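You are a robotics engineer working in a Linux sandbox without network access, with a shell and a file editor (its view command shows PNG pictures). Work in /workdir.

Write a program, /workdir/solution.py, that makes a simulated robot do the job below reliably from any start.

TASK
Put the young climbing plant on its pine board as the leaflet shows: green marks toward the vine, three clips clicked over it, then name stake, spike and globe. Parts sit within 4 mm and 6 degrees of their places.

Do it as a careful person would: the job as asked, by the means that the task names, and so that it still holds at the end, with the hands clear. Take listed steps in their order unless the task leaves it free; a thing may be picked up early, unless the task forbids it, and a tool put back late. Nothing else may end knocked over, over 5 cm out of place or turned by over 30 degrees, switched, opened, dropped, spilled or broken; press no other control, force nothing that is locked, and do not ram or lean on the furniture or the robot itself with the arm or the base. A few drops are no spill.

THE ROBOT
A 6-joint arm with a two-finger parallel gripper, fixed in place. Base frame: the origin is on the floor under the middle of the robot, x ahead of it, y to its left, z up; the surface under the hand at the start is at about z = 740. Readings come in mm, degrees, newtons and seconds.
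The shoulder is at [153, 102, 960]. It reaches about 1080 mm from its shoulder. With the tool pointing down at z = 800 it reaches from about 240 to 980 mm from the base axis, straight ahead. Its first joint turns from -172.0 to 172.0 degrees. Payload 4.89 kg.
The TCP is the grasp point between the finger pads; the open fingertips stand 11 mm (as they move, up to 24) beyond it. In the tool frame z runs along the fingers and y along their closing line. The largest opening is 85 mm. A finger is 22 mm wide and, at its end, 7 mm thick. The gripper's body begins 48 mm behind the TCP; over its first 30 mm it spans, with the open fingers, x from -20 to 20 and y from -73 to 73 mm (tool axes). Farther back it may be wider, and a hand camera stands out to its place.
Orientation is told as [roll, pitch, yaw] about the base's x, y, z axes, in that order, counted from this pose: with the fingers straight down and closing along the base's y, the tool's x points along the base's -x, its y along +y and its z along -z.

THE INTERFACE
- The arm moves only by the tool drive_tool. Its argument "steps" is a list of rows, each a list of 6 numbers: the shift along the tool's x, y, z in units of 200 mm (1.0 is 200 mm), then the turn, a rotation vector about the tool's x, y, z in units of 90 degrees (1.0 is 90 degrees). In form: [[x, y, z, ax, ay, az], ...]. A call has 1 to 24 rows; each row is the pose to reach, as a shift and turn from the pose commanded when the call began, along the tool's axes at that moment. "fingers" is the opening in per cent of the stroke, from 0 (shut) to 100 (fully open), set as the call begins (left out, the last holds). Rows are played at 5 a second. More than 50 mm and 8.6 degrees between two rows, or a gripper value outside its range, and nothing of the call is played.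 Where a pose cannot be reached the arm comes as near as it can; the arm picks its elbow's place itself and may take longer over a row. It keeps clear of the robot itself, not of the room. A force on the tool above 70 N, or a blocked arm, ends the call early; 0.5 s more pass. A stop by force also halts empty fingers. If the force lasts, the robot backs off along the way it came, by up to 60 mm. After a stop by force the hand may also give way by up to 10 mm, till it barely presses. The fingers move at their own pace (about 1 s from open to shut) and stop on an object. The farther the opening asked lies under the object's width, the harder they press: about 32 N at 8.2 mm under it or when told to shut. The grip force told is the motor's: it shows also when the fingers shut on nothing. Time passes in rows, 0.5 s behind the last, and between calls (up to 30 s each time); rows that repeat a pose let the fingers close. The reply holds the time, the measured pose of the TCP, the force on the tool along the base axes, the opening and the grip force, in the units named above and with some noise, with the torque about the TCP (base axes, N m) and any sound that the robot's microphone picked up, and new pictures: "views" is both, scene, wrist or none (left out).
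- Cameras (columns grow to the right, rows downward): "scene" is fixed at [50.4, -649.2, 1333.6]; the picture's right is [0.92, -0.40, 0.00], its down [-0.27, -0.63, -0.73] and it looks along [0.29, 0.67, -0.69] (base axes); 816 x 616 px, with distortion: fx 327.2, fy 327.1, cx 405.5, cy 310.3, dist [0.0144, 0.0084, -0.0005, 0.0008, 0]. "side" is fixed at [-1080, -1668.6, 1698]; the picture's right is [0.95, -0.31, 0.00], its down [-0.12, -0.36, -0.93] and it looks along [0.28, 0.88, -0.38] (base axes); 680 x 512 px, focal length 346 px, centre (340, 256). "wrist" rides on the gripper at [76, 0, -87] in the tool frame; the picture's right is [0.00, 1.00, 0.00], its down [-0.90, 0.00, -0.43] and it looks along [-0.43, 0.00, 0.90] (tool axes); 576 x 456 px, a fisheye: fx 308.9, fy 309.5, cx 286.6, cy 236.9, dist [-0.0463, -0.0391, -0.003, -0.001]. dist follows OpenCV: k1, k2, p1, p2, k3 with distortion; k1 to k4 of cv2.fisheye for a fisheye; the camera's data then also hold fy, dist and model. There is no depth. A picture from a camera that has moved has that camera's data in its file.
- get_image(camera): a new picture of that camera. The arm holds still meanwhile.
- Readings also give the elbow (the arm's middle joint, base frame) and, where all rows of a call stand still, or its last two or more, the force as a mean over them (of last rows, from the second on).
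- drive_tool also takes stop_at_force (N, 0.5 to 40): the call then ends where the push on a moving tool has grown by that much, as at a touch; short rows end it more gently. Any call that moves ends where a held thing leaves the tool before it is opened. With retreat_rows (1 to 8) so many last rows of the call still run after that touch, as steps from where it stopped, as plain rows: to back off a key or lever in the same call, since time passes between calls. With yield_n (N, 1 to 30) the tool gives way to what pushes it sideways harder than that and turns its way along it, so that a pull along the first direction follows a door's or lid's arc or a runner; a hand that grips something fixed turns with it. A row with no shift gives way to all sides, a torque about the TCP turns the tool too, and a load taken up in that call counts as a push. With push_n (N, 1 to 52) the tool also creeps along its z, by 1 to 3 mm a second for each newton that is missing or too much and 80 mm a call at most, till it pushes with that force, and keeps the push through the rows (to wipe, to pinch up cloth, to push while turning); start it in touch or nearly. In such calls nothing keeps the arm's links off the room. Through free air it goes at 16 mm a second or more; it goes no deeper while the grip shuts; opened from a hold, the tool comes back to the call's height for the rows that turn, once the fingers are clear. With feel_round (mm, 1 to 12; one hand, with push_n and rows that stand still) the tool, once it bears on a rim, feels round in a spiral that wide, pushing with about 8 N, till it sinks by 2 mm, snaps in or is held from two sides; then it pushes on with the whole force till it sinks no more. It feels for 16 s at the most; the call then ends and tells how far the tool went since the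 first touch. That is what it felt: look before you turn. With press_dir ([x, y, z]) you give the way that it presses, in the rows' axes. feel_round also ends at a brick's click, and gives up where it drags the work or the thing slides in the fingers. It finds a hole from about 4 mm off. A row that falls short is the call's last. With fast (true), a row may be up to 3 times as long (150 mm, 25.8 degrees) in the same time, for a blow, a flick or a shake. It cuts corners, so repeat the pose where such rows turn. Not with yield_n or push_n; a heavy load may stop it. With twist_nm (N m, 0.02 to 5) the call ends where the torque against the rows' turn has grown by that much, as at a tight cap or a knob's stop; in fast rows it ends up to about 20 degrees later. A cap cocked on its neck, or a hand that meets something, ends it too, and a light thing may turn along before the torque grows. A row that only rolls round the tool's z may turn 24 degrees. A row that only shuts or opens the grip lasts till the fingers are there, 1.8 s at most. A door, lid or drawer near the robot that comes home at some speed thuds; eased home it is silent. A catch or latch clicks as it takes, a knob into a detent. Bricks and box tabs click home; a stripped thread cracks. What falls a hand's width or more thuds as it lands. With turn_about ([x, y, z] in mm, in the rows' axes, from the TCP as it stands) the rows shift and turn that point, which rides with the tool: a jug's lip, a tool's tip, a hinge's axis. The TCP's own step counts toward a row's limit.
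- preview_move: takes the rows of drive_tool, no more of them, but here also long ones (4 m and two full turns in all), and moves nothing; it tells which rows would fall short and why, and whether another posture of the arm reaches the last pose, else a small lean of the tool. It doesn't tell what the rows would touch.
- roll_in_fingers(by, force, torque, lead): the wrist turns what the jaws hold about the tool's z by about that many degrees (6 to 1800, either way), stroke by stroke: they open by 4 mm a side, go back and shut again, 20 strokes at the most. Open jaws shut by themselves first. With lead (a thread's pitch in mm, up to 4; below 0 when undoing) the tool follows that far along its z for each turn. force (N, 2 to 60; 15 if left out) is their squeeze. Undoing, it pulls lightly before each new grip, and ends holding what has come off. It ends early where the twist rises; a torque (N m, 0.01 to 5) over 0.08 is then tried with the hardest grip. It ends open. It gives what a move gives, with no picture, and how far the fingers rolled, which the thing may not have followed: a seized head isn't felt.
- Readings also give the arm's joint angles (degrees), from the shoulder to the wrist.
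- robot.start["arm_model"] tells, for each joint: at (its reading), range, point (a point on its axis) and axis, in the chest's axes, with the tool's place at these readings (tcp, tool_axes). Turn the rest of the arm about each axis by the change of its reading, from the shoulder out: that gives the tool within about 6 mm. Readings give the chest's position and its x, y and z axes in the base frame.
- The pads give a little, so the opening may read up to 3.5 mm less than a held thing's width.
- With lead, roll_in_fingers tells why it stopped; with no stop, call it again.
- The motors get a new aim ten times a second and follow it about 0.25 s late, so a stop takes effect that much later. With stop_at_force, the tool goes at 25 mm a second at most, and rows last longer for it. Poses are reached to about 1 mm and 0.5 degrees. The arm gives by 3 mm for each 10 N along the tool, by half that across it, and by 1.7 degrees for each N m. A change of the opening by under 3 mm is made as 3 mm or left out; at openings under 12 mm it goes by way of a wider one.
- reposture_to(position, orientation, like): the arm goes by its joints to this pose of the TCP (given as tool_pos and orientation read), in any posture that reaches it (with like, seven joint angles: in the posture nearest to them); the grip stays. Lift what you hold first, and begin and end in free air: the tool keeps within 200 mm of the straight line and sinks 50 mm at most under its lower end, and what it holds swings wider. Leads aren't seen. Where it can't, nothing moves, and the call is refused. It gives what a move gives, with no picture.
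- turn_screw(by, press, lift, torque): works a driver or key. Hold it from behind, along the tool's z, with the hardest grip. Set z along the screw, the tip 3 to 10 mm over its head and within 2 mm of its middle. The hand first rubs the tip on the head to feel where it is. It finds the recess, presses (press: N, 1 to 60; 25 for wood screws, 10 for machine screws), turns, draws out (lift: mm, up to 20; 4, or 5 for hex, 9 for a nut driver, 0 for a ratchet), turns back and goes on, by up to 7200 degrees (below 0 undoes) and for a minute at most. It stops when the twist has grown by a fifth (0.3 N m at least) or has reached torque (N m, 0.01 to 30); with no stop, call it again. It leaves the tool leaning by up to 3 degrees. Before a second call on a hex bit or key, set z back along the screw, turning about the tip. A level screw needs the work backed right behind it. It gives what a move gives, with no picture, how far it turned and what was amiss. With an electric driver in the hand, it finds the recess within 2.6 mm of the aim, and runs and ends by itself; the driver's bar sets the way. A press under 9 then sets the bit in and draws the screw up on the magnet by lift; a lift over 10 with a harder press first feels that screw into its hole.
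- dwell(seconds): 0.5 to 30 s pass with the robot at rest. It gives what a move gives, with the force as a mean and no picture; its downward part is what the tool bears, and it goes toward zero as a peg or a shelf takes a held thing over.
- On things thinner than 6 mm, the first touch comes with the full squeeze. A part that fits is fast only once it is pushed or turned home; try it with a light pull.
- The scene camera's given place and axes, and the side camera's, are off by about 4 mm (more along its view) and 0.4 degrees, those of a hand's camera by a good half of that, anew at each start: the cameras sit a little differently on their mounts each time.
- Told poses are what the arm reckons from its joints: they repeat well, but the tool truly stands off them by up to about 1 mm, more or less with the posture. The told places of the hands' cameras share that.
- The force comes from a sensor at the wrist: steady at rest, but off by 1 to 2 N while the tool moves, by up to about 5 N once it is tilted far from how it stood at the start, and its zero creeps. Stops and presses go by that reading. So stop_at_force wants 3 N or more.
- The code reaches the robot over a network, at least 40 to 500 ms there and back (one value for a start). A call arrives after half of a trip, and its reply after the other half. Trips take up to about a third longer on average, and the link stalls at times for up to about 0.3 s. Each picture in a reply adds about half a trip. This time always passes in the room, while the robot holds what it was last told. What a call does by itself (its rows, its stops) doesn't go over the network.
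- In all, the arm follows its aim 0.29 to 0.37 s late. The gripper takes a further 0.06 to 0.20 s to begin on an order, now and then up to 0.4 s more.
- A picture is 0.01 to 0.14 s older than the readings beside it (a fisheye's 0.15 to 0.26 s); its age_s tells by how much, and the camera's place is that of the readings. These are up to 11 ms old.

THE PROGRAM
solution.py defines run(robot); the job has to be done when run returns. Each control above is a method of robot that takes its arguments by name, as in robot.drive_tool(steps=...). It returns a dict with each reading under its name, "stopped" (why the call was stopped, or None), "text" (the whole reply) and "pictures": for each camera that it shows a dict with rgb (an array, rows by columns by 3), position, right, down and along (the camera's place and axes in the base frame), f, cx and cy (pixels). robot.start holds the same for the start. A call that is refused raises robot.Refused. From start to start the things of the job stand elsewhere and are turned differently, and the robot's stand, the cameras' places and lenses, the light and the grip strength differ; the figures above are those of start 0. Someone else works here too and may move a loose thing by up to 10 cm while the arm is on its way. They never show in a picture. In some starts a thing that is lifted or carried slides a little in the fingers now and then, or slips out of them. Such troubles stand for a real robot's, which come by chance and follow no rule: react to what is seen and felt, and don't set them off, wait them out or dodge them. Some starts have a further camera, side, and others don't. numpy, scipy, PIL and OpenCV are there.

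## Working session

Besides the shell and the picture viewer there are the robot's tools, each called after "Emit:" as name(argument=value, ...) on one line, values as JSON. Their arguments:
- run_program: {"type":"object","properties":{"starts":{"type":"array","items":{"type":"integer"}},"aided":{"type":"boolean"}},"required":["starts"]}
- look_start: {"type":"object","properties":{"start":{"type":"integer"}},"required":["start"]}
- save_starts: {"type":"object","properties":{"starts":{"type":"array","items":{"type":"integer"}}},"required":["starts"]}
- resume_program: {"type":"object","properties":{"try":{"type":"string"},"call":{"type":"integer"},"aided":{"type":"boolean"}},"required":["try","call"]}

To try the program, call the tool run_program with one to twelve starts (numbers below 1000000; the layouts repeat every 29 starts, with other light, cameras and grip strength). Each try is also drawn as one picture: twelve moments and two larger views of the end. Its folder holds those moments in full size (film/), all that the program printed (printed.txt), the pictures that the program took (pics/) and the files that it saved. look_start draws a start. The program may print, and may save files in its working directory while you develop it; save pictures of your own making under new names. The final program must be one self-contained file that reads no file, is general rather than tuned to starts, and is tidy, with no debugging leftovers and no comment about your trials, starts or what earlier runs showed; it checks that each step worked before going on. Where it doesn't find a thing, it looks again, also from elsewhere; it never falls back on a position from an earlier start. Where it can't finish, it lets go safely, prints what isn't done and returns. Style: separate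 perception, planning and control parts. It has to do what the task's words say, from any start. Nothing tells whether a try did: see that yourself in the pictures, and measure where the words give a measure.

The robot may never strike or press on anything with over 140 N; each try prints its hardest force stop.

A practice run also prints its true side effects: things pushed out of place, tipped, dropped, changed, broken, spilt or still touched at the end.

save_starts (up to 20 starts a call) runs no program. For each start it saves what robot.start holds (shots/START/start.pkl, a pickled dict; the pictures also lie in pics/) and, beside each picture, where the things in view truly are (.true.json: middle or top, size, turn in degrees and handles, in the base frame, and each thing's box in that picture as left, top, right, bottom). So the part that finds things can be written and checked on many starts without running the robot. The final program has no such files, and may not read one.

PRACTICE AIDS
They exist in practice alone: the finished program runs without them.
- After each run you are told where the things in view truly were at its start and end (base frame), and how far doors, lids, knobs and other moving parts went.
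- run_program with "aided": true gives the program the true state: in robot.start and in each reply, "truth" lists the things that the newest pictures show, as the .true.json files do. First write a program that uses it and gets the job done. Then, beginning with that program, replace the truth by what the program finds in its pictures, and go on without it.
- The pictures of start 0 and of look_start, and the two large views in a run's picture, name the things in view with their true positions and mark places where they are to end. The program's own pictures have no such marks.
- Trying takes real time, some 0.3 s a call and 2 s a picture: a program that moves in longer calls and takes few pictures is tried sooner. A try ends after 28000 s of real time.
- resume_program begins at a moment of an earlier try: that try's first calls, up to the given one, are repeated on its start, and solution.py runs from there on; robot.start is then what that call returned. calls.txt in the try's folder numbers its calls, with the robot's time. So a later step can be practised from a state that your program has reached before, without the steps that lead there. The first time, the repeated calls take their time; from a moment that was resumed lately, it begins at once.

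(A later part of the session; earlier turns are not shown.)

```bash
cd /workdir; cat src/90_job*; cat dev/lg.sh; cat dev/log.py; cat dev/mklog.py
```

```text
# ======================================================================================
# The job
# ======================================================================================

class Job(Handler):
    """The steps of the leaflet, each checked before the next."""

    def __init__(self, robot):
        super().__init__(robot)
        self.done = []

    def find_bench(self):
        """Rises above everything and finds the mat and the parts."""
        arm, scene, views = self.arm, self.scene, []
        arm.line(Pose((*arm.aim.p[:2], max(1200, arm.aim.p[2])), arm.aim.R), 30, fingers=100)
        first = float(np.clip(bearing(arm.aim.p), -35, 55))
        for yaw in [first] + sorted((-40, 10, 60), key=lambda yaw: abs(yaw - first))[1:]:
            if self.travel(Pose(500 * heading(yaw) + 1260 * Z, tool_axes(yaw))):
                views.append(self.look())
                mat, score = find_mat(views)
                if score > 0.7:
                    break
        if not views or score < 0.35:
            raise Trouble("could not find the mat")
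        self.lens.cast = colour_cast(views, mat)
        scene.mat = mat
        views = self.survey()
        self.lens.centre_on_pads(views)
        scene.fit_mat(views, 12.0)
        self.lens.cast = colour_cast(views, scene.mat)
        scene.leaflet = find_leaflet(views, scene.mat)
        missing = [name for name in PARTS if not scene.find(name, views)]
        for name in missing:
            if name in UNSEEN_FLOORS:
                self.search(name)
        self.locate("pot")

    def turn_pot(self):
        """Turns the pot by its rim till the arm can reach every step of the job."""
        arm, scene = self.arm, self.scene
        for _ in range(5):
            pot = scene.poses["pot"]
            goal = best_pot_pose(self.world, pot)
            shift, turn = pot.gap_to(goal)
            if shift < 8 and turn < 3.5:
                return
            stroke = rim_stroke(self.world, pot, goal)
            if stroke is None or not self.travel(stroke[0].backed(55), RIM_SPREAD):
                raise Trouble("found no way to turn the pot")
            if scene.track("pot", [self.look("pot")]) and pot.gap_to(scene.poses["pot"])[0] < 4:
                arm.line(stroke[0], 6, stop_at_force=5)
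                if 2 < arm.grip(0) < 9:
                    held = arm.pose.inverse() @ pot
                    arm.play(stroke[1:] + stroke[-1:])
                    scene.place("pot", arm.pose @ held)
                arm.grip(RIM_SPREAD)
                arm.line(arm.aim.backed(55), 15)
            self.locate("pot")
        raise Trouble("the pot would not turn")

    def clear_round_pot(self):
        """Moves those parts into the open that would be hard to take once board and plant stand in the pot."""
        poses = self.scene.poses
        for name in CLIPS + ROUND:
            for _ in range(3):
                if name not in poses or flat(poses[name].p - poses["pot"].p) > 260:
                    break
                room = best_room(pick_options(once_planted(self.world, poses["pot"]), name, poses[name], GRASPS[kind_of(name)]))
                if room >= ROOMY or not self.make_room(name, room):
                    break

    def sight_seat(self, name, view):
        """The seat of a part, from a fresh fit of what it goes into."""
        scene, parent = self.scene, parent_of(name)
        seen = scene.track("pot", [view], 3.0)
        if parent != "pot":
            seen = scene.track(parent, [view], 4.0)
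        if not seen:
            raise Moved(f"the {parent} is not where it was")
        return seat_of(name, scene.poses)

    def seat(self, name):
        """Takes a part, puts it in its place and looks whether it sits there; a crooked one is set a second time."""
        scene, entry = self.scene, ENTRIES[kind_of(name)]
        for again in (False, True):
            if name in scene.potted and self.sits(name):
                return
            if scene.held != name:
                self.take(name)
            if not self.travel(self.tool_for(seat_of(name, scene.poses) @ entry.outside[0])):
                raise Trouble(f"found no way to bring the {name} to the pot")
            self.insert(entry, functools.partial(self.sight_seat, name))
        if not self.sits(name):
            print(f"The {name} may sit crooked.")

    def sits(self, name):
        """Whether a part that has been let go in the pot is within its tolerance, by one view or, in doubt, by more."""
        scene, views = self.scene, []
        for wish in [None] + SIDE_VIEWS:
            view = self.look(name) if wish is None else self.look_at(scene.landmark(name), wish[0], scene.poses["pot"].yaw + wish[1], wish[2], name)
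            if view is None:
                continue
            scene.track("pot", [view], 3.0)
            if parent_of(name) != "pot":
                scene.track(parent_of(name), [view], 4.0)
            if scene.track(name, views + [view]):
                views.append(view)
                shift, turn = misfit(name, scene.poses)
                if name in CLIPS + ROUND or shift < 3.8 and turn < (3.5 if len(views) == 1 else 5.0):
                    return True
        if not views:
            self.last_known[name] = scene.landmark(name)
            scene.forget(name)
            raise Trouble(f"the {name} is not in its place")
        return False

    def easiest_clip(self, name):
        """Gives the name of the next clip to the loose one that is easiest to take."""
        def ease(other):
            rooms = [[room for _, _, room in self.options(other, grasps)] for grasps in (GRASPS["clip"], SHIFTING_GRASPS["clip"][:6])]
            return 2 * min(max(rooms[0], default=0), 10) + min(max(rooms[1], default=0), 10)

        loose = [other for other in CLIPS if other in self.scene.poses and other not in self.scene.potted]
        if name in loose:
            self.scene.swap(name, max(loose, key=ease))

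    def click(self, name):
        """Squeezes a seated clip and the board together till the clip snaps home."""
        scene, pinch = self.scene, PINCHES[name]
        for checked in (False, True, True):
            if not self.travel(seat_of(name, scene.poses) @ pinch.standoff, pinch.spread):
                raise Trouble(f"found no way to squeeze {name}")
            view = self.look()
            self.sight_seat(name, view)
            if (scene.track(name, [view], 3.0) or checked) and self.squeeze(pinch_pose(name, scene.poses), pinch):
                return scene.place(name, seat_of(name, scene.poses))
            self.sits(name)
        raise Trouble(f"{name} did not click")

    def squeeze(self, tool, pinch):
        """Goes in from the standoff, squeezes harder step by step and comes out again. Whether a snap was heard."""
        arm = self.arm
        standoff, heard = arm.aim, len(arm.sounds)
        arm.settle(tool.backed(30))
        arm.line(tool, 5, stop_at_force=5)
        for depth in (3.5, 7, 10.5, 14) if arm.pose.gap_to(tool)[0] < 3 else ():
            if not arm.has_heard("snap", heard):
                arm.grip(pinch.width - depth)
        arm.grip(pinch.spread)
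        arm.line(standoff, 12)
        return arm.has_heard("snap", heard)

    def fit_clip(self, name):
        if name not in self.scene.potted:
            if self.scene.held != name:
                self.easiest_clip(name)
            self.seat(name)
        self.click(name)

    def attempt(self, label, step, *names):
        """Runs a step; after trouble, gets clear and runs it again."""
        for remaining in (3, 2, 1, 0):
            try:
                step(*names)
                self.done.append(label)
                return
            except Trouble as trouble:
                print(f"{label}: {trouble}")
                if not remaining:
                    raise
                self.recover(trouble)

    def recover(self, trouble):
        """Gets clear after trouble and brings the scene up to date."""
        scene = self.scene
        if isinstance(trouble, Dropped):
            return self.get_clear_of_dropped()
        self.back_out()
        if "pot" in scene.poses:
            self.locate("pot")
            if isinstance(trouble, Moved) and assembly_room(self.world, scene.poses["pot"]) < 0:
                if scene.held:
                    self.set_aside()
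                self.turn_pot()

    def get_clear_of_dropped(self):
        """Draws the hand away from a part that has left the fingers, and notes where to look for that."""
        arm, scene, name = self.arm, self.scene, self.scene.held
        last = arm.pose @ scene.hold
        seat = seat_of(name, scene.poses) if parent_of(name) in scene.poses else None
        seated = seat is not None and flat(last.p - seat.p) < 6
        scene.released(seat if seated else None, seated)
        self.last_known[name] = np.append(last(SHAPES[kind_of(name)].centre)[:2], MAT_TOP + 40)
        if name in ("board", "plant") and not seated:
            self.withdraw()
            if name == "plant":
                self.shed_plant()
        else:
            arm.grip(GRASPS[kind_of(name)][0].width + ENTRIES[kind_of(name)].slack)
            self.back_out()

    def work(self):
        self.attempt("look", self.find_bench)
        self.attempt("pot", self.turn_pot)
        self.attempt("clearing", self.clear_round_pot)
        for name in PARTS[1:]:
            self.attempt(name, self.fit_clip if name in CLIPS else self.seat, name)

    def stand_clear(self):
        """Puts down whatever is still held, and takes the hand up and away."""
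        for step in (self.back_out, self.set_aside, self.rise):
            try:
                if self.scene.held or step != self.set_aside:
                    step()
            except Dropped:
                self.scene.released(None)
            except Trouble as trouble:
                print(f"Standing clear: {trouble}")


def run(robot):
    job = Job(robot)
    try:
        job.work()
    except Trouble:
        print("Not done:", ", ".join(name for name in PARTS[1:] if name not in job.done))
    job.stand_clear()
#!/bin/bash
# lg.sh RUN [from to]: the log without the routine lines
python3 - "$@" <<'P'
import sys,glob,re
for d in sorted(glob.glob(f'/workdir/runs/{sys.argv[1]}'+('' if 'start' in sys.argv[1] else '*'))):
    print('##',d.split('/')[-1]); lo,hi=(int(sys.argv[2]),int(sys.argv[3])) if len(sys.argv)>3 else (None,None)
    for l in open(d+'/printed.txt'):
        l=l.rstrip(); m=re.match(r'\[(\d+) ',l)
        if lo is not None:
            if m: k=int(m.group(1))
            if lo<=k<=hi: print(l[:150])
            continue
        e=re.search(r'e\[([^\]]*)\] y(-?[\d.]+)',l); big=e and (max(abs(float(x)) for x in e.group(1).split())>(3.2 if 'plant' not in l else 5) or abs(float(e.group(2)))>3)
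        odd=' move ' in l and (('heard' in l and 'snap' not in l) or ('stopped' in l and 'insert' not in l))
        if not m or big or odd or re.search(r' NO |FAILED|SITS.*False|END|PICK .* s\d',l): print(l[:150])
P

# ---------------------------------------------------------------- development logging
import pickle, sys, time, base64, traceback
np.set_printoptions(precision=1, suppress=True, linewidth=200)
class D: calls=0; truth=None; meta={}; job=None; t=0; fmax=0
KEY={'pot':('nursery',(0,0,62.5)),'board':('pine',(0,0,200)),'plant':('climbing',(8,0,169)),'stake':('name',(0,0,44)),'spike':('spike',(0,0,39)),'globe':('globe',(0,0,48)),'clip':('clip',(0,0,0))}
def err(name,pose):
    k,c=KEY[kind_of(name)]; c=pose(c); T=[t for t in D.truth or [] if k in t['name']]
    if not T: return f'at{c.round(0)}'
    t=min(T,key=lambda t:np.linalg.norm(c-t['centre'])); e=c-t['centre']; kind=kind_of(name)
    yaw=wrap(pose.yaw-90-t['yaw']); tl=pose.tilt
    if kind=='board' and pose.tilt>45: yaw=wrap(bearing(pose.R[:,2])-90-t['yaw'])
    if kind in('board','clip'): tl=90-tl
    return f'e{e} y{(yaw+90)%180-90 if kind not in ROUND else 0:.1f} t{tl:.0f}/{t["tilt"]}'
def where(n=4,skip=2):
    f=sys._getframe(skip); out=[]
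    while f:
        if f.f_code.co_name not in('w','<genexpr>','attempt','work','run','_run','play','picture','look','<module>') and 'solution' in f.f_code.co_filename: out.append(f.f_code.co_name)
        f=f.f_back
    return '<'.join(out[:n])
def L(*a): print(f'[{D.calls} {D.t:.0f}s]',*a,flush=True)
class Spy:
    def __init__(s,r): s.r=r; s.start=r.start; s.Refused=r.Refused
    def __getattr__(s,name):
        def w(**k):
            r=getattr(s.r,name)(**k); D.calls+=1; D.t=r.get('time_s',D.t)
            if name=='get_image' and k['camera']=='scene': L('SCENE',[(t['centre'],t['tilt']) for t in r.get('truth') or [] if 'climb' in t['name']])
            elif name=='get_image':
                D.truth=r.get('truth'); j=D.job; rep={**j.arm.reply,**r}
                D.meta[D.calls]=dict(tool_pos=rep['tool_pos'],orientation=rep['orientation'],grip=rep['grip_width'],truth=D.truth,where=where(),state=state(j))
                pickle.dump(D.meta,open('meta.pkl','wb'))
            else:
                heard=[l for l in r['text'].splitlines() if l.startswith('heard')]; F=np.array(r['force'])
                if r['stopped'] or heard or 'stop_at_force' in k or ('fingers' in k and len(k.get('steps',()))==4) or np.linalg.norm(F-D.f0)>3.5:
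                    L(' move',where(3),'F',F,'w',r['grip_width'],'g',r['grasp_force'],'p',r['tool_pos'],(r['stopped'] or '')[:70 if 'as much as' in (r['stopped'] or '') else 400],*heard)
                D.f0=F
            return r
        return w
D.f0=np.zeros(3)
def pk(P): return None if P is None else (P.p,P.R)
def up(x): return None if x is None else Pose(*x)
def state(j):
    s=j.scene; return dict(mat=pk(s.mat),leaflet=pk(s.leaflet),poses={k:pk(v) for k,v in s.poses.items()},potted=list(s.potted),held=s.held,hold=pk(s.hold),mount=pk(j.lens.mount),cast=j.lens.cast,done=list(j.done),hub=j.planner.kin.hub,aim=pk(j.arm.aim),hw=j.arm.empty_under,tab=(s.by_tab,pk(s.level_hold)),calls=D.calls)
def spy(cls,name,report):
    old=getattr(cls,name)
    def w(s,*a,**k):
        r=old(s,*a,**k); report(s,r,*a,**k); return r
    setattr(cls,name,w)
_fit=fit_shape
def fit_shape(*a,**k):
    r=_fit(*a,**k); D.best=max(getattr(D,'best',(0,0)),(round(r.shares[-1],2),int(r.counts[-1]))); return r
def last():
    b=getattr(D,'best',0); D.best=(0,0); return f'{b[0]}/{b[1]}' if b else ''
spy(Scene,'track',lambda s,r,name,*a,**k:L('track',name,'ok' if r else 'NO',last(),err(name,s.poses[name]),where(2,3)))
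spy(Scene,'find',lambda s,r,name,*a,**k:L('find',name,'ok' if r else 'NO',last(),err(name,s.poses[name]) if r else '',where(2,3)))
spy(Scene,'find_fallen',lambda s,r,name,*a,**k:L('FALLEN',name,'ok' if r else 'NO',last(),f'{s.shares[name]:.2f} '+err(name,s.poses[name])+f' up{s.poses[name].R[2].round(2).tolist()}' if r else '',where(2,3)))
def _weighed(s,r,v):
    d=D.hold.inverse()@s.hold; L('weigh',s.held,last(),err(s.held,v.tool@s.hold),'d',np.r_[d.p,vec_of(d.R)],where(2,3))
spy(Scene,'weigh',_weighed)
spy(Scene,'lifted',lambda s,r,n,h,t:setattr(D,'hold',h))
spy(Job,'sits',lambda s,r,name,*a:L('SITS',name,r,np.array(misfit(name,s.scene.poses)) if name in s.scene.poses else ''))
spy(Job,'find_bench',lambda s,r:L('mount',s.lens.mount.p,vec_of(s.lens.mount.R).round(2).tolist(),'leaflet',s.scene.leaflet and s.scene.mat.local(s.scene.leaflet.p),'mat',s.scene.mat.p,round(s.scene.mat.yaw,1)))
_pick=Handler.pick
def pick(s,name,views,options):
    st,g,r=options[0]; G=GRASPS[kind_of(name)]; L('PICK',name,G.index(g) if g in G else f's{SHIFTING_GRASPS[kind_of(name)].index(g)}' if g in SHIFTING_GRASPS.get(kind_of(name),[]) else f'sr{last_resort_grasps(kind_of(name)).index(g)}',f'tilt {st.tilt:.0f} room {r:.0f}'); r=_pick(s,name,views,options); r or L('PICK FAILED'); return r
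Handler.pick=pick
_attempt=Job.attempt
def attempt(s,label,*a):
    if label in s.done or ORDER and label not in ['look','pot']+ORDER: return
    D.meta['step '+label]=state(s); L('=====',label,f'cpu {time.process_time():.0f}')
    try: _attempt(s,label,*a)
    except Trouble:
        if not GOON or label in ('look','pot','board'): raise
        L('STEP FAILED',label); s.stand_clear()
Job.attempt=attempt
_init=Job.__init__
def init(s,robot):
    st=STATE and pickle.loads(base64.b64decode(STATE))
    if st: robot.start={**robot.start,'chest position':st['hub'],'arm_model':{'point':[np.zeros(3)]},'pictures':{'wrist':dict(position=Z,right=X,down=Y,along=Z)}}
    _init(s,robot); D.job=s
    if st:
        c=s.scene; c.mat=up(st['mat']); c.leaflet=up(st.get('leaflet')); c.poses={k:up(v) for k,v in st['poses'].items()}; c.potted=st['potted']; c.shares={k:1.0 for k in PARTS}; c.held=st['held']; c.hold=D.hold=up(st['hold']); c.by_tab,c.level_hold=st.get('tab',(0,None))[0],up(st.get('tab',(0,None))[1])
        s.lens.mount=up(st['mount']); s.lens.cast=st['cast']; s.done=st['done']; s.arm.aim=up(st['aim']); s.arm.empty_under=st['hw']; D.calls=st['calls']
Job.__init__=init
_run=run
def run(robot):
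    try: _run(Spy(robot))
    except Exception: traceback.print_exc(file=sys.stdout)
    pickle.dump(D.meta,open('meta.pkl','wb')); L('END',f'cpu {time.process_time():.0f}'); print(' '*1900)
STATE=None; GOON=False; ORDER=None; DROPS={}
_play=Arm.play
_lma=leaves_move_along
def leaves_move_along(*a):
    r=_lma(*a); L('HANGS',r); return r
def play(s,poses,step=49.0,**k):
    k['step']=step
    j=D.job; name=j.scene.held; caller=sys._getframe(1).f_code.co_name; above=sys._getframe(2).f_code.co_name
    spec=DROPS.get(name) and DROPS[name][0]
    if spec=='r': spec=DROPS[name][0]=float(np.random.default_rng(int(abs(s.robot.start['tool_pos'][0])*10)+PARTS.index(name)).choice([0,0,.2,.4,.6,.8,1]))
    if spec is not None and spec!=[] and s.empty_under is not None and (spec==0 and (caller,above)==('line','pick') or spec>0 and (caller,above)==('travel','seat')):
        DROPS[name].pop(0); n=len(poses) if spec==0 else max(1,round(spec*len(poses))); _play(s,poses[:n],**k); L('FORCED DROP',name,s.aim.p)
        e,s.empty_under=s.empty_under,None; _play(s,[s.aim]*3,fingers=min(100,(s.opening+16)/.85)); s.empty_under=None; raise Dropped('forced')
    return _play(s,poses,**k)
Arm.play=play

# mklog.py [run folder, step] [-x experiment]: solution.py with logging, optionally set to resume at a step
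import sys,pickle,base64,glob
A=sys.argv[1:]; extra=''
if '-x' in A: i=A.index('-x'); extra=open(f'/workdir/dev/{A[i+1]}.py').read()+'\n'+'\n'.join(A[i+2:])+'\n'; A=A[:i]
s=''.join(open(f).read() for f in sorted(glob.glob('/workdir/src/*.py')))
open('/workdir/dev/full.py','w').write(s)
s+=open('/workdir/dev/log.py').read()
if A:
    m=pickle.load(open(f'/workdir/runs/{A[0]}/meta.pkl','rb')); k=A[1]
    st=m[int(k)]['state'] if k.isdigit() else m['step '+k]; print('resume at call',st['calls'])
    s+=f'STATE={base64.b64encode(pickle.dumps(st))!r}\n'
open('/workdir/solution.py','w').write(s+extra)
```

```bash
cd /workdir; dev/lg.sh 054 | cut -c1-170 | head -230
```

```text
## 054_start21
[11 17s] find clip 1 ok 0.88/69 e[  3.2  -2.5 -10.9] y2.7 t87/90 find_bench
[29 67s] PICK clip 2 s1 tilt 0 room 28
[42 96s] track clip 1 ok 0.85/120 e[ 1.  -5.5 -4.7] y1.3 t89/90 follow<put_down
[51 117s] PICK clip 3 s1 tilt 0 room 4
clip 1: forced
[152 315s] find clip 1 NO 0.56/37  search<locate
[152 315s] FALLEN clip 1 ok 0.96/31 0.88 e[-0.7  0.5 -2.6] y89.3 t0/119 up[0.51, 0.86, 0.01] search<locate
[154 326s] track clip 1 ok 0.98/124 e[ 0.2  0.9 -2. ] y89.8 t0/119 look_closely<locate
[161 340s] track clip 1 ok 0.89/84 e[-0.1  0.7 -1.7] y89.9 t0/119 refind<locate
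[165 357s] track clip 1 ok 0.92/135 e[-0.   0.7 -1.7] y89.8 t0/119 pick<pick
[172 367s] weigh clip 1 0.93/139 e[ 0.6 -0.1 -1.7] y-89.3 t-0/119 d [ 0.6  0.6 -0.  -0.4  0.3  0.3] pick<pick
[174 373s] weigh clip 1 0.96/139 e[ 0.7 -0.7 -1. ] y-3.8 t-54/95 d [ 0.6  0.6 -0.  -0.4  0.3  0.3] put_down<set_aside
[189 402s] PICK clip 1 s3 tilt 0 room 48
[213 449s] track clip 2 ok 1.0/54 e[ 6.6 -2.8 -4.6] y1.6 t87/90 follow<pick
[241 490s] track clip 1 ok 0.93/83 e[ 1.1  4.3 -1.9] y0.3 t88/89 sits<seat
clip 2: forced
[279 579s] track clip 3 ok 0.92/75 e[ 1.9 -2.2 -4.2] y0.4 t87/90 follow<look_at
[279 579s] PICK clip 2 s1 tilt 0 room 60
[331 667s] track clip 2 ok 0.92/77 e[ 1.   3.5 -1.6] y0.4 t88/89 sits<seat
[345 710s] PICK clip 3 s36 tilt 0 room 16
[396 792s] track clip 3 ok 0.92/75 e[ 1.1  3.3 -2.1] y-0.5 t89/90 sits<seat
[425 858s]  move travel<seat F [2.3 2.5 0.5] w 61.2 g 0.1 p [894.0, -321.4, 940.2]  heard: thud
stake: forced
[434 871s] find stake NO 0.44/42  search<locate
[434 871s] FALLEN stake ok 0.71/54 0.70 e[-222.7   97.6   -7.3] y-21.4 t85/72 up[-0.2, -0.98, 0.08] search<locate
[436 881s] track stake ok 0.56/160 e[-221.7   98.5   -7.3] y-21.4 t85/72 look_closely<locate
[438 886s] track stake NO 0.21/177 e[-221.7   98.5   -7.3] y-21.4 t85/72 look_closely<locate
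[438 886s] find stake ok 0.98/99 e[-183.1   42.   -11.4] y-20.7 t93/72 locate<take
[440 890s] track stake NO 0.18/178 e[-183.1   42.   -11.4] y-20.7 t93/72 look_closely<locate
[440 890s] find stake ok 0.89/54 e[-187.1 -199.8  -25.9] y63.4 t78/72 locate<take
[442 893s] track stake NO 0.05/176 e[-187.1 -199.8  -25.9] y63.4 t78/72 look_closely<locate
[442 893s] find stake NO 0.53/92  locate<take
[448 905s] track stake NO 0.16/149 e[-187.1 -199.8  -25.9] y63.4 t78/72 refind<locate
[448 905s] find stake NO 0.58/109  refind<locate
[448 905s] FALLEN stake NO 0.28/83  refind<locate
[456 924s] find stake NO 0.56/42  search<locate
[456 924s] FALLEN stake NO 0.67/7  search<locate
[462 941s] track stake NO 0.17/82 e[-187.1 -199.8  -25.9] y63.4 t78/72 refind<search
[462 941s] find stake NO 0.44/27  refind<search
[462 941s] FALLEN stake ok 0.91/82 0.66 e[104.1 157.4  65.6] y-27.8 t75/72 up[0.78, 0.56, 0.26] refind<search
[465 956s] track stake ok 0.52/95 e[ 92.2 159.8  64.3] y-57.8 t91/72 look_closely<locate
[468 966s] track stake ok 0.67/159 e[ 93.6 154.3  57.3] y-30.2 t75/72 look_closely<locate
[475 982s] track stake NO 0.38/127 e[ 93.6 154.3  57.3] y-30.2 t75/72 refind<locate
[475 982s] find stake NO 0.37/74  refind<locate
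[475 982s] FALLEN stake NO 0.62/102  refind<locate
[484 1011s] find stake NO 0.41/35  search<locate
[484 1011s] FALLEN stake NO 0.62/27  search<locate
[492 1027s] find stake NO 0.47/66  search<locate
[492 1027s] FALLEN stake ok 0.77/53 0.66 e[-164.4   44.6    8.2] y-21.2 t67/72 up[0.2, 0.9, 0.38] search<locate
[494 1036s] track stake NO 0.08/139 e[-164.4   44.6    8.2] y-21.2 t67/72 look_closely<locate
[494 1036s] find stake NO 0.23/83  locate<take
[500 1049s] track stake ok 0.64/116 e[-169.7   46.6   -1.8] y-21.2 t72/72 refind<locate
[500 1049s] FALLEN stake NO 0.55/45  refind<locate
[500 1049s] PICK stake s15 tilt 0 room 46
[503 1061s] track stake NO 0.26/133 e[-169.7   46.6   -1.8] y-21.2 t72/72 pick<pick
[503 1061s] PICK FAILED
[505 1067s] track stake NO 0.27/189 e[-169.7   46.6   -1.8] y-21.2 t72/72 look_closely<locate
[505 1067s] find stake NO 0.22/81  locate<take
[511 1081s] track stake ok 0.65/109 e[-169.5   47.1   -2.6] y-21.5 t74/72 refind<locate
[511 1081s] FALLEN stake NO 0.21/19  refind<locate
[511 1081s] PICK stake s15 tilt 0 room 52
[514 1092s] track stake NO 0.17/124 e[-169.5   47.1   -2.6] y-21.5 t74/72 pick<pick
[514 1092s] PICK FAILED
[516 1099s] track stake ok 0.6/154 e[-168.5   47.2   -2.8] y-21.2 t72/72 look_closely<locate
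[518 1103s] track stake NO 0.22/168 e[-168.5   47.2   -2.8] y-21.2 t72/72 look_closely<locate
[518 1103s] find stake NO 0.53/55  locate<take
[524 1113s] track stake ok 0.56/117 e[-172.7   46.3  -14.7] y-23.4 t69/72 refind<locate
[524 1113s] FALLEN stake NO 0.5/137  refind<locate
[524 1113s] PICK stake s15 tilt 0 room 41
[528 1126s] track stake NO 0.17/157 e[-172.7   46.3  -14.7] y-23.4 t69/72 pick<pick
[528 1126s] PICK FAILED
[531 1136s] track stake NO 0.27/129 e[-172.7   46.3  -14.7] y-23.4 t69/72 look_closely<locate
[531 1136s] find stake NO 0.55/26  locate<take
[537 1150s] track stake NO 0.47/114 e[-172.7   46.3  -14.7] y-23.4 t69/72 refind<locate
[537 1150s] find stake NO 0.55/31  refind<locate
[537 1150s] FALLEN stake NO 0.44/86  refind<locate
[545 1168s] find stake NO 0.37/52  search<locate
[545 1168s] FALLEN stake ok 0.72/48 0.61 e[293.5 165.6 102.6] y-32.5 t74/72 up[0.93, -0.22, 0.28] search<locate
[547 1176s] track stake ok 0.71/155 e[285.7 164.8  99.8] y-35.6 t81/72 look_closely<locate
[553 1185s] track stake NO 0.39/79 e[285.7 164.8  99.8] y-35.6 t81/72 refind<locate
[553 1185s] find stake NO 0.59/23  refind<locate
[553 1185s] FALLEN stake NO 0.39/62  refind<locate
[561 1206s] find stake NO 0.43/42  search<locate
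[561 1206s] FALLEN stake NO 0.55/11  search<locate
[569 1222s] find stake NO 0.47/66  search<locate
[569 1222s] FALLEN stake NO 0.34/46  search<locate
[577 1238s] find stake NO 0/0  search<locate
[577 1238s] FALLEN stake NO 0.7/63  search<locate
stake: could not find the stake
[583 1255s] track stake ok 0.72/73 e[305.2 168.4  97.2] y-28.1 t83/72 look_closely<locate
[590 1267s] track stake NO 0.43/76 e[305.2 168.4  97.2] y-28.1 t83/72 refind<locate
[590 1267s] find stake NO 0.49/19  refind<locate
[590 1267s] FALLEN stake ok 0.71/42 0.69 e[385.  255.6 226.6] y-74.2 t102/72 up[-0.95, 0.25, -0.2] refind<locate
[596 1282s] track stake ok 0.63/77 e[391.7 255.3 224.8] y-57.5 t96/72 refind<locate
[596 1282s] FALLEN stake NO 0.36/68  refind<locate
stake: the stake cannot be grasped where it is
[606 1310s] track stake ok 0.77/65 e[378.9 263.7 226.5] y-24.6 t98/72 refind<locate
[606 1310s] FALLEN stake NO 0.47/69  refind<locate
stake: the stake cannot be grasped where it is
[606 1310s] STEP FAILED stake
spike: forced
[630 1361s] find spike NO 0.3/49  search<locate
[630 1361s] FALLEN spike NO 0.15/55  search<locate
[637 1386s] find spike NO 0.39/74  refind<search
[637 1386s] FALLEN spike NO 0.43/83  refind<search
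[645 1403s] find spike NO 0.67/34  search<locate
[645 1403s] FALLEN spike NO 0/0  search<locate
[653 1422s] find spike NO 0.33/18  search<locate
[653 1422s] FALLEN spike NO 0.05/45  search<locate
spike: could not find the spike
[665 1446s] find spike NO 0.28/54  search<locate
[665 1446s] FALLEN spike NO 0.2/50  search<locate
[673 1462s] find spike NO 0.89/27  search<locate
[673 1462s] FALLEN spike NO 0/0  search<locate
[681 1478s] find spike NO 0.5/11  search<locate
[681 1478s] FALLEN spike NO 0.05/44  search<locate
spike: could not find the spike
[693 1503s] find spike NO 0.24/43  search<locate
[693 1503s] FALLEN spike NO 0.22/27  search<locate
[701 1518s] find spike NO 0.79/29  search<locate
[701 1518s] FALLEN spike NO 0.72/13  search<locate
[709 1535s] find spike NO 0.5/9  search<locate
[709 1535s] FALLEN spike NO 0.07/27  search<locate
spike: could not find the spike
[709 1535s] STEP FAILED spike
Traceback (most recent call last):
  File "solution.py", line 2718, in run
    try: _run(Spy(robot))
         ~~~~^^^^^^^^^^^^
  File "solution.py", line 2628, in run
    job.work()
    ~~~~~~~~^^
  File "solution.py", line 2611, in work
    self.attempt(name, self.fit_clip if name in CLIPS else self.seat, name)
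    ~~~~~~~~~~~~^^^^^^^^^^^^^^^^^^^^^^^^^^^^^^^^^^^^^^^^^^^^^^^^^^^^^^^^^^^
  File "solution.py", line 2702, in attempt
    try: _attempt(s,label,*a)
         ~~~~~~~~^^^^^^^^^^^^
  File "solution.py", line 2568, in attempt
    step(*names)
    ~~~~^^^^^^^^
  File "solution.py", line 2493, in seat
    self.take(name)
    ~~~~~~~~~^^^^^^
  File "solution.py", line 2320, in take
    seat = seat_of(name, self.scene.poses)
  File "solution.py", line 270, in seat_of
    seat = Pose(poses["spike"](GLOBE_IN_SPIKE.p) if name == "globe" else pot(SPIKE_IN_POT.p), pot.R)
                ~~~~~^^^^^^^^^
KeyError: 'spike'
[712 1549s] END cpu 269

## 054_start22
[53 117s] PICK clip 1 s3 tilt 0 room 51
[75 158s] PICK clip 2 s0 tilt 0 room 26
[148 284s] track plant ok 0.63/99 e[ 3.3 -1.2  0.4] y3.3 t2/0 sits<seat
clip 1: forced
[171 328s] find clip 1 NO 0.58/20  search<locate
[171 328s] FALLEN clip 1 ok 0.74/19 0.78 e[-0.7 -0.2 -0.5] y-89.9 t1/119 up[0.48, 0.88, 0.02] search<locate
[173 340s] track clip 1 ok 0.92/124 e[-0.4  0.8  1.5] y89.5 t0/119 look_closely<locate
[176 347s] track clip 1 ok 0.85/135 e[-0.7 -1.1  0.2] y-87.9 t1/119 follow<look_at
[182 364s] track clip 1 ok 0.74/94 e[-0.1  0.4 -1.4] y89.8 t0/119 refind<locate
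[182 364s] FALLEN clip 1 NO 0.74/97  refind<locate
[185 381s] track clip 1 ok 0.95/74 e[-0.3  0.6 -0.8] y89.5 t0/119 pick<pick
[192 392s] weigh clip 1 0.98/55 e[-0.5  1.1 -0.5] y-89.1 t1/119 d [ 0.  -0.7  0.4 -0.4  0.5  0.5] pick<pick
[195 401s] weigh clip 1 0.94/52 e[ 0.  -0.9 -0.2] y9.8 t54/74 d [ 0.1 -1.3  0.2 -0.4  0.   0.6] put_down<set_aside
[235 465s] track clip 1 ok 0.97/82 e[ 0.9  4.  -1.8] y-0.6 t89/89 sits<seat
clip 2: forced
[271 544s] PICK clip 2 s1 tilt 0 room 57
[337 671s] PICK clip 3 s0 tilt 0 room 16
[347 692s] PICK FAILED
[349 696s] track clip 3 NO 0.23/159 e[-29.3  46.5  -1.3] y-0.8 t90/90 look_closely<locate
[351 698s] PICK clip 3 s0 tilt 0 room 18
[374 737s] track globe ok 1.0/51 e[ 1.2 -3.3 -1.7] y0.0 t0/0 follow<pick
[428 836s]  move travel<seat F [ 1.2 -3.5  0.5] w 62.0 g 0.0 p [566.4, -167.5, 974.4]  heard: thud
stake: forced
[437 848s] find stake ok 0.88/29 e[-0.9 -0.1 -0.7] y-6.4 t91/90 search<locate
[439 855s] track stake ok 1.0/144 e[-0.3  0.1 -0.2] y7.5 t89/90 look_closely<locate
[441 857s] track stake ok 1.0/130 e[ 0.1  0.  -0.5] y6.5 t89/90 look_closely<locate
stake: the stake cannot be grasped where it is
[447 876s] track stake ok 1.0/142 e[-0.4 -0.1 -0.2] y-4.7 t89/90 look_closely<locate
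stake: the stake cannot be grasped where it is
[455 895s] track stake ok 1.0/143 e[-0.1 -0.3 -0.2] y-18.0 t89/90 look_closely<locate
[457 897s] track stake ok 1.0/130 e[-0.4 -0.1  0. ] y3.4 t89/90 look_closely<locate
stake: the stake cannot be grasped where it is
[457 897s] STEP FAILED stake
[464 918s] track globe ok 0.99/79 e[ 0.4 -3.6 -1.2] y0.0 t0/0 follow<pick
spike: forced
globe: forced
[567 1099s] END cpu 120

## 054_start23
[40 95s]  move line<pick<pick F [-0.4  1.   1.3] w 50.0 g 0.1 p [489.2, 36.4, 775.4] stopped in row 6: the force on the tool changed by as much as was
[46 107s] weigh board 0.88/125 e[-0.5  1.7 -1.6] y6.0 t90/90 d [ 0.6 -0.6 -1.  -0.3 -0.  -2.8] insert<seat
[50 111s] weigh board 0.92/127 e[-0.4  1.9 -1.6] y6.5 t90/90 d [ 0.6 -0.6 -1.  -0.3 -0.  -2.8] insert<seat
[95 184s] PICK clip 1 s0 tilt 0 room 14
clip 1: forced
[136 247s] find clip 1 NO 0.41/33  search<locate
[144 276s] PICK clip 1 s12 tilt 0 room 2
[195 358s] track board ok 0.91/61 e[ 0.7  3.4 -0.7] y0.7 t89/89 sits<seat
[222 423s]  move travel<seat<fit_clip F [-0.4 -0.4 -2.1] w 28.1 g 0.0 p [777.3, -115.7, 946.3]  heard: thud
clip 2: forced
[233 440s] track spike ok 0.84/43 e[-31.6 -15.3  23.9] y0.0 t18/79 follow<look_at
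[236 445s] track spike ok 0.61/72 e[-48.2 -14.8  21.6] y0.0 t30/79 follow<pick
[243 455s] track spike ok 0.53/109 e[-9.6 -4.7  2.9] y0.0 t21/79 follow<pick
[245 460s] track spike ok 0.77/92 e[-3.6 -2.4  6. ] y0.0 t36/79 follow<insert
[309 572s] track clip 3 ok 0.97/74 e[-0.2  3.9 -1.9] y0.2 t90/90 sits<seat
[324 614s] track spike ok 0.79/60 e[ -9.3 -16.6   4.7] y0.0 t54/79 follow<look_at
[336 632s] track spike ok 0.96/59 e[ -4.1 -17.    3.7] y0.0 t64/79 follow<pick
[338 637s]  move travel<seat F [-0.5  0.  -1.9] w 62.1 g 0.1 p [697.4, -80.1, 971.8]  heard: thud
stake: forced
[347 649s] find stake ok 1.0/57 e[-0.2 -2.4 -0.1] y39.8 t90/90 search<locate
[349 654s] track spike NO 0.51/81 e[ -4.1 -17.    3.7] y0.0 t64/79 follow<look_at
[349 654s] find spike ok 0.8/79 e[-6.7 -0.3 -0.8] y0.0 t81/79 follow<look_at
[349 654s] track stake ok 1.0/171 e[ 1.4 -0.7 -2.8] y7.0 t90/90 look_closely<locate
[351 656s] track stake ok 0.97/174 e[ 0.3 -0.4 -1.5] y-29.3 t89/90 look_closely<locate
[351 656s] PICK stake s15 tilt 6 room 16
[354 664s] track stake ok 0.82/155 e[ 0.1 -0.4 -1.6] y-24.8 t89/90 pick<pick
[361 676s] PICK FAILED
[364 684s] track stake ok 1.0/172 e[ 1.3  0.1 -2.6] y16.4 t89/90 look_closely<locate
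[366 686s] track stake ok 1.0/175 e[ 0.2  0.3 -1.3] y-27.9 t89/90 look_closely<locate
[369 690s] track stake ok 0.99/165 e[-0.1  0.3 -1.1] y-25.0 t89/90 pick<pick
[376 702s] PICK FAILED
[378 704s] track stake ok 1.0/171 e[ 2.  -0.7 -3. ] y31.0 t89/90 look_closely<locate
[380 706s] track stake ok 0.96/177 e[ 0.5 -0.2 -1.2] y-30.3 t89/90 look_closely<locate
[383 710s] track stake ok 0.99/164 e[ 0.1 -0.3 -0.9] y-18.4 t89/90 pick<pick
[390 722s] PICK FAILED
[392 726s] track stake ok 0.99/168 e[ 3.4 -2.6 -3.5] y-74.1 t90/90 look_closely<locate
[394 730s] track stake ok 0.99/177 e[ 0.3  0.2 -1.2] y-49.9 t89/90 look_closely<locate
```

```bash
cd /workdir; dev/lg.sh 054_start23 347 420 | cut -c1-190; cat dev/vt.py
```

```text
## 054_start23
[347 649s] find stake ok 1.0/57 e[-0.2 -2.4 -0.1] y39.8 t90/90 search<locate
[349 654s] track spike NO 0.51/81 e[ -4.1 -17.    3.7] y0.0 t64/79 follow<look_at
[349 654s] find spike ok 0.8/79 e[-6.7 -0.3 -0.8] y0.0 t81/79 follow<look_at
[349 654s] track stake ok 1.0/171 e[ 1.4 -0.7 -2.8] y7.0 t90/90 look_closely<locate
[351 656s] track stake ok 0.97/174 e[ 0.3 -0.4 -1.5] y-29.3 t89/90 look_closely<locate
[351 656s] PICK stake s15 tilt 6 room 16
[352 659s]  move grip<travel<pick F [-0.6  0.6 -1.1] w 36.5 g 0.1 p [623.1, -129.8, 826.1]
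[354 664s] track stake ok 0.82/155 e[ 0.1 -0.4 -1.6] y-24.8 t89/90 pick<pick
[358 670s]  move line<pick<pick F [-0.2  0.   2.1] w 36.7 g 0.0 p [616.0, -101.2, 772.0]
[359 672s]  move grip<pick<pick F [0.8 1.8 8.5] w 22.4 g 2.2 p [617.0, -101.0, 774.7]
[360 674s]  move grip<pick<pick F [-0.2  0.2 -0.8] w 35.6 g 0.1 p [616.8, -100.9, 775.1]
[361 676s] PICK FAILED
[364 684s] track stake ok 1.0/172 e[ 1.3  0.1 -2.6] y16.4 t89/90 look_closely<locate
[366 686s] track stake ok 1.0/175 e[ 0.2  0.3 -1.3] y-27.9 t89/90 look_closely<locate
[366 686s] PICK stake 10 tilt 0 room 34
[367 689s]  move grip<travel<pick F [-0.4  0.4 -1. ] w 54.0 g 0.2 p [624.1, -130.0, 825.7]
[369 690s] track stake ok 0.99/165 e[-0.1  0.3 -1.1] y-25.0 t89/90 pick<pick
[373 696s]  move line<pick<pick F [-0.3  0.1 -0.3] w 54.0 g 0.1 p [625.5, -122.1, 769.3]
[374 698s]  move grip<pick<pick F [-0.8  1.3  6.9] w 41.6 g 5.6 p [626.3, -122.2, 772.8]
[375 700s]  move grip<pick<pick F [0.1 0.6 0.3] w 54.0 g 0.1 p [626.4, -122.1, 772.5]
[376 702s] PICK FAILED
[378 704s] track stake ok 1.0/171 e[ 2.  -0.7 -3. ] y31.0 t89/90 look_closely<locate
[380 706s] track stake ok 0.96/177 e[ 0.5 -0.2 -1.2] y-30.3 t89/90 look_closely<locate
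[380 706s] PICK stake 10 tilt 0 room 37
[381 709s]  move grip<travel<pick F [-0.5  0.  -1.3] w 54.0 g 0.0 p [627.0, -132.7, 824.7]
[383 710s] track stake ok 0.99/164 e[ 0.1 -0.3 -0.9] y-18.4 t89/90 pick<pick
[387 716s]  move line<pick<pick F [-0.6  0.5  1.1] w 54.0 g 0.1 p [627.6, -127.3, 769.4]
[388 718s]  move grip<pick<pick F [-0.4 -0.7  7.6] w 40.5 g 2.8 p [628.2, -128.3, 773.0]
[389 720s]  move grip<pick<pick F [ 0.1  0.3 -0.5] w 54.0 g 0.1 p [628.2, -128.3, 773.5]
[390 722s] PICK FAILED
[392 726s] track stake ok 0.99/168 e[ 3.4 -2.6 -3.5] y-74.1 t90/90 look_closely<locate
[394 730s] track stake ok 0.99/177 e[ 0.3  0.2 -1.2] y-49.9 t89/90 look_closely<locate
[396 732s] track spike NO 1.0/9 e[-6.7 -0.3 -0.8] y0.0 t81/79 follow<look_at
[396 732s] find spike NO 0/0  follow<look_at
[400 738s] track stake ok 0.83/120 e[-0.2  0.2 -1. ] y-42.5 t89/90 refind<locate
[400 738s] PICK stake 10 tilt 0 room 38
[401 740s]  move grip<travel<pick F [0.1 0.2 0.2] w 54.0 g 0.1 p [572.5, -69.7, 887.2]
[403 743s] track stake ok 1.0/165 e[-0.3  0.1 -1. ] y-45.4 t89/90 pick<pick
[407 749s]  move line<pick<pick F [-0.9  0.7  3.4] w 54.0 g 0.2 p [627.9, -129.3, 769.5]
[408 750s]  move grip<pick<pick F [ 0.6 -1.6  7.2] w 42.1 g 6.7 p [628.8, -130.1, 772.3]
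[409 753s]  move grip<pick<pick F [0.  0.4 0. ] w 54.3 g 0.1 p [628.9, -130.0, 773.1]
[410 755s] PICK FAILED
[412 759s] track stake ok 0.99/169 e[ 3.4 -2.7 -3.6] y-79.9 t90/90 look_closely<locate
[414 762s] track stake ok 0.99/177 e[ 0.5 -0.2 -1.4] y-45.9 t89/90 look_closely<locate
[416 764s] track spike ok 0.75/13 e[-3.3 -1.5 -0.7] y0.0 t81/79 follow<look_at
[418 768s] track spike ok 0.9/51 e[-2.2  0.8 -0.6] y0.0 t78/79 follow<look_at
[420 770s] track stake ok 0.96/119 e[-0.2 -0.3 -1. ] y-49.5 t89/90 refind<locate
[420 770s] PICK stake 10 tilt 6 room 36
import sys,glob,json,time; sys.path.insert(0,'/workdir/dev')
from lib import *
np.set_printoptions(precision=2,suppress=True,linewidth=170)
def loadv(f,lens):
    d=pickle.load(open(f,'rb'))
    tool=Pose(d['tool_pos'],Rotation.from_euler('xyz',d['orientation'],degrees=True).as_matrix()@TOOL_DOWN)
    v=View(d,lens,tool,d['grip']); v.truth=d.get('truth'); v.raw=d['rgb']; v.name=f.split('/')[-1]; return v
def start_truth(n): return true_poses(json.load(open(f'/workdir/shots/{n}/pics/000_scene.true.json'))['things'])
def setcast(lens,views,M):
    P=M(box_points((-140,-400,0),(140,400,0.01),20))[None]; t=[]
    for v in views:
        px=v.project(P); ok=v.read(v.open_area,px)>0.9; t.append(np.log(v.read(v.rgb,px)[ok]+14))
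    t=np.vstack(t); lens.cast=np.median(t-t.mean(1,keepdims=True),axis=0)
def draw(v,shape,pose,screens=(),size=300,pad=15):
    m=Matches(v,shape,pose,list(screens),2)
    if not m.count: return np.zeros((size,size,3),np.uint8)
    lo,hi=m.pixels.min(0),m.pixels.max(0); c=(lo+hi)/2; s=size/(max(hi-lo)+2*pad)
    A=np.array([[s,0,size/2-s*c[0]],[0,s,size/2-s*c[1]]]); im=cv2.warpAffine(np.ascontiguousarray(v.raw[:,:,::-1]),A,(size,size),flags=cv2.INTER_CUBIC)
    ok=((np.abs(m.offsets)<1.2)*m.merits).max(1)>0.15
    for p,o,cr in zip(m.pixels,ok,m.creases): cv2.circle(im,tuple(np.round((p@A[:,:2].T+A[:,2])*16).astype(int)),16,((0,255,255) if cr else (255,255,0)) if o else (0,0,255),-1,cv2.LINE_AA,4)
    cv2.putText(im,f'{v.name[:-4]} {m.share():.2f}',(2,12),0,0.42,(255,0,255),1); return im
def sheet(ims,cols,out='/workdir/v/a.png'):
    while len(ims)%cols: ims.append(np.zeros_like(ims[0]))
    cv2.imwrite(out,np.vstack([np.hstack(ims[i:i+cols]) for i in range(0,len(ims),cols)]))
def delta(A,B): D=A.inverse()@B; return np.r_[D.p,vec_of(D.R)]
def resid(views,shape,pose,screens=()):
    R={}
    for v in views:
        m=Matches(v,shape,pose,list(screens),3)
        if not m.count: continue
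        g,t=m.pull(np.zeros(m.count),1.0); sc=np.linalg.norm(pose(m.points)-v.pose.p,axis=1)/309
        for k in set(m.materials):
            r=(m.materials==k)&(t>0.5)&~m.creases; R.setdefault(k,[]).extend((g*sc)[r])
    return {str(k):(round(float(np.median(v)),2),round(float(np.std(v)),2)) for k,v in R.items() if len(v)}
def run_lens(n):
    x,c=pickle.load(open('/workdir/dev/mounts.pkl','rb'))[n]; l=Lens(); l.mount=Pose(x[:3],rot_vec(x[3:])); l.cast=c; return l
def why(pl,pose,opening,ignore=()):
    q=pl.kin.joints(pose)
    if q is None:
        k=copy.copy(pl.kin); k.LOW=np.full(6,-999); k.HIGH=np.full(6,999); q=k.joints(pose); return f'kin {None if q is None else q.round(0)}'
    o=copy.copy(pl); out={}
    o.things={'x':Blob([(9e3,0,0)],1)}; out['base']=o.room(pose,opening,ignore); o.mat=None; o.floor=749.01; out['self']=o.room(pose,opening,ignore); o.mat=pl.mat; o.floor=pl.floor
    for n,t in pl.things.items():
        o.things={n:t}; r=o.room(pose,opening,ignore)
        if r<out['base']-1e-6: out[n]=r
    return ' '.join(f'{k}:{v:.0f}' for k,v in out.items() if v<15)
def up(x): return None if x is None else Pose(*x)
class Run:
    def __init__(s,name):
        s.dir=sorted(glob.glob(f'/workdir/runs/{name}*'))[0]; s.meta=pickle.load(open(s.dir+'/meta.pkl','rb')); s.n=int(s.dir.split('start')[-1]); s.keys=[k for k in s.meta if isinstance(k,int)]
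        st=s.meta[s.keys[-1]]['state']; s.lens=Lens(up(st['mount'])); s.lens.cast=st['cast']; s.first=s.keys[0]
        have=sorted(int(f.split('/')[-1].split('_')[0]) for f in glob.glob(s.dir+'/pics/*_wrist.png')); s.file=dict(zip(s.keys,have[-len(s.keys):]))
    def view(s,k):
        m=s.meta[k]; f=f'{s.dir}/pics/{s.file[k]:03d}_wrist'; d=json.load(open(f+'.json')); d['rgb']=cv2.imread(f+'.png')[:,:,::-1].copy()
        tool=Pose(m['tool_pos'],Rotation.from_euler('xyz',m['orientation'],degrees=True).as_matrix()@TOOL_DOWN)
        v=View(d,s.lens,tool,m['grip']); v.truth=m['truth']; v.raw=d['rgb']; v.name=f'{k}.pkl'; v.where=m['where']; return v
    def scene(s,k):
        st=s.meta[k]['state'] if isinstance(k,int) else s.meta['step '+k]; c=Scene(); c.mat=up(st['mat']); c.leaflet=up(st.get('leaflet')); c.poses={k:up(v) for k,v in st['poses'].items()}; c.potted=list(st['potted']); c.held=st['held']; c.hold=up(st['hold']); return c
    def after(s,k): return s.scene(min(x for x in s.keys if x>k))
KEY={'pot':('nursery',(0,0,62.5)),'board':('pine',(0,0,200)),'plant':('climbing',(8,0,169)),'stake':('name',(0,0,44)),'spike':('spike',(0,0,39)),'globe':('globe',(0,0,48)),'clip':('clip',(0,0,0))}
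def terr(name,pose,truth):
    k,c=KEY[kind_of(name)]; c=pose(c); T=[t for t in truth or [] if k in t['name']]
    if not T: return None
    t=min(T,key=lambda t:np.linalg.norm(c-t['centre'])); return c-t['centre']
def overlay(v,things,scale=1.5):
    im=cv2.resize(np.ascontiguousarray(v.raw[:,:,::-1]),None,fx=scale,fy=scale,interpolation=cv2.INTER_CUBIC)
    for i,(shape,pose) in enumerate(things):
        m=Matches(v,shape,pose,[t for j,t in enumerate(things) if j!=i],2)
        if not m.count: continue
        ok=((np.abs(m.offsets)<1.2)*m.merits).max(1)>0.15
        for p,o in zip(m.pixels,ok): cv2.circle(im,tuple(np.round(((p+.5)*scale-.5)*16).astype(int)),18,(255,255,0) if o else (0,0,255),-1,cv2.LINE_AA,4)
    cv2.putText(im,v.name[:-4],(2,14),0,0.5,(255,0,255),1); return im
```

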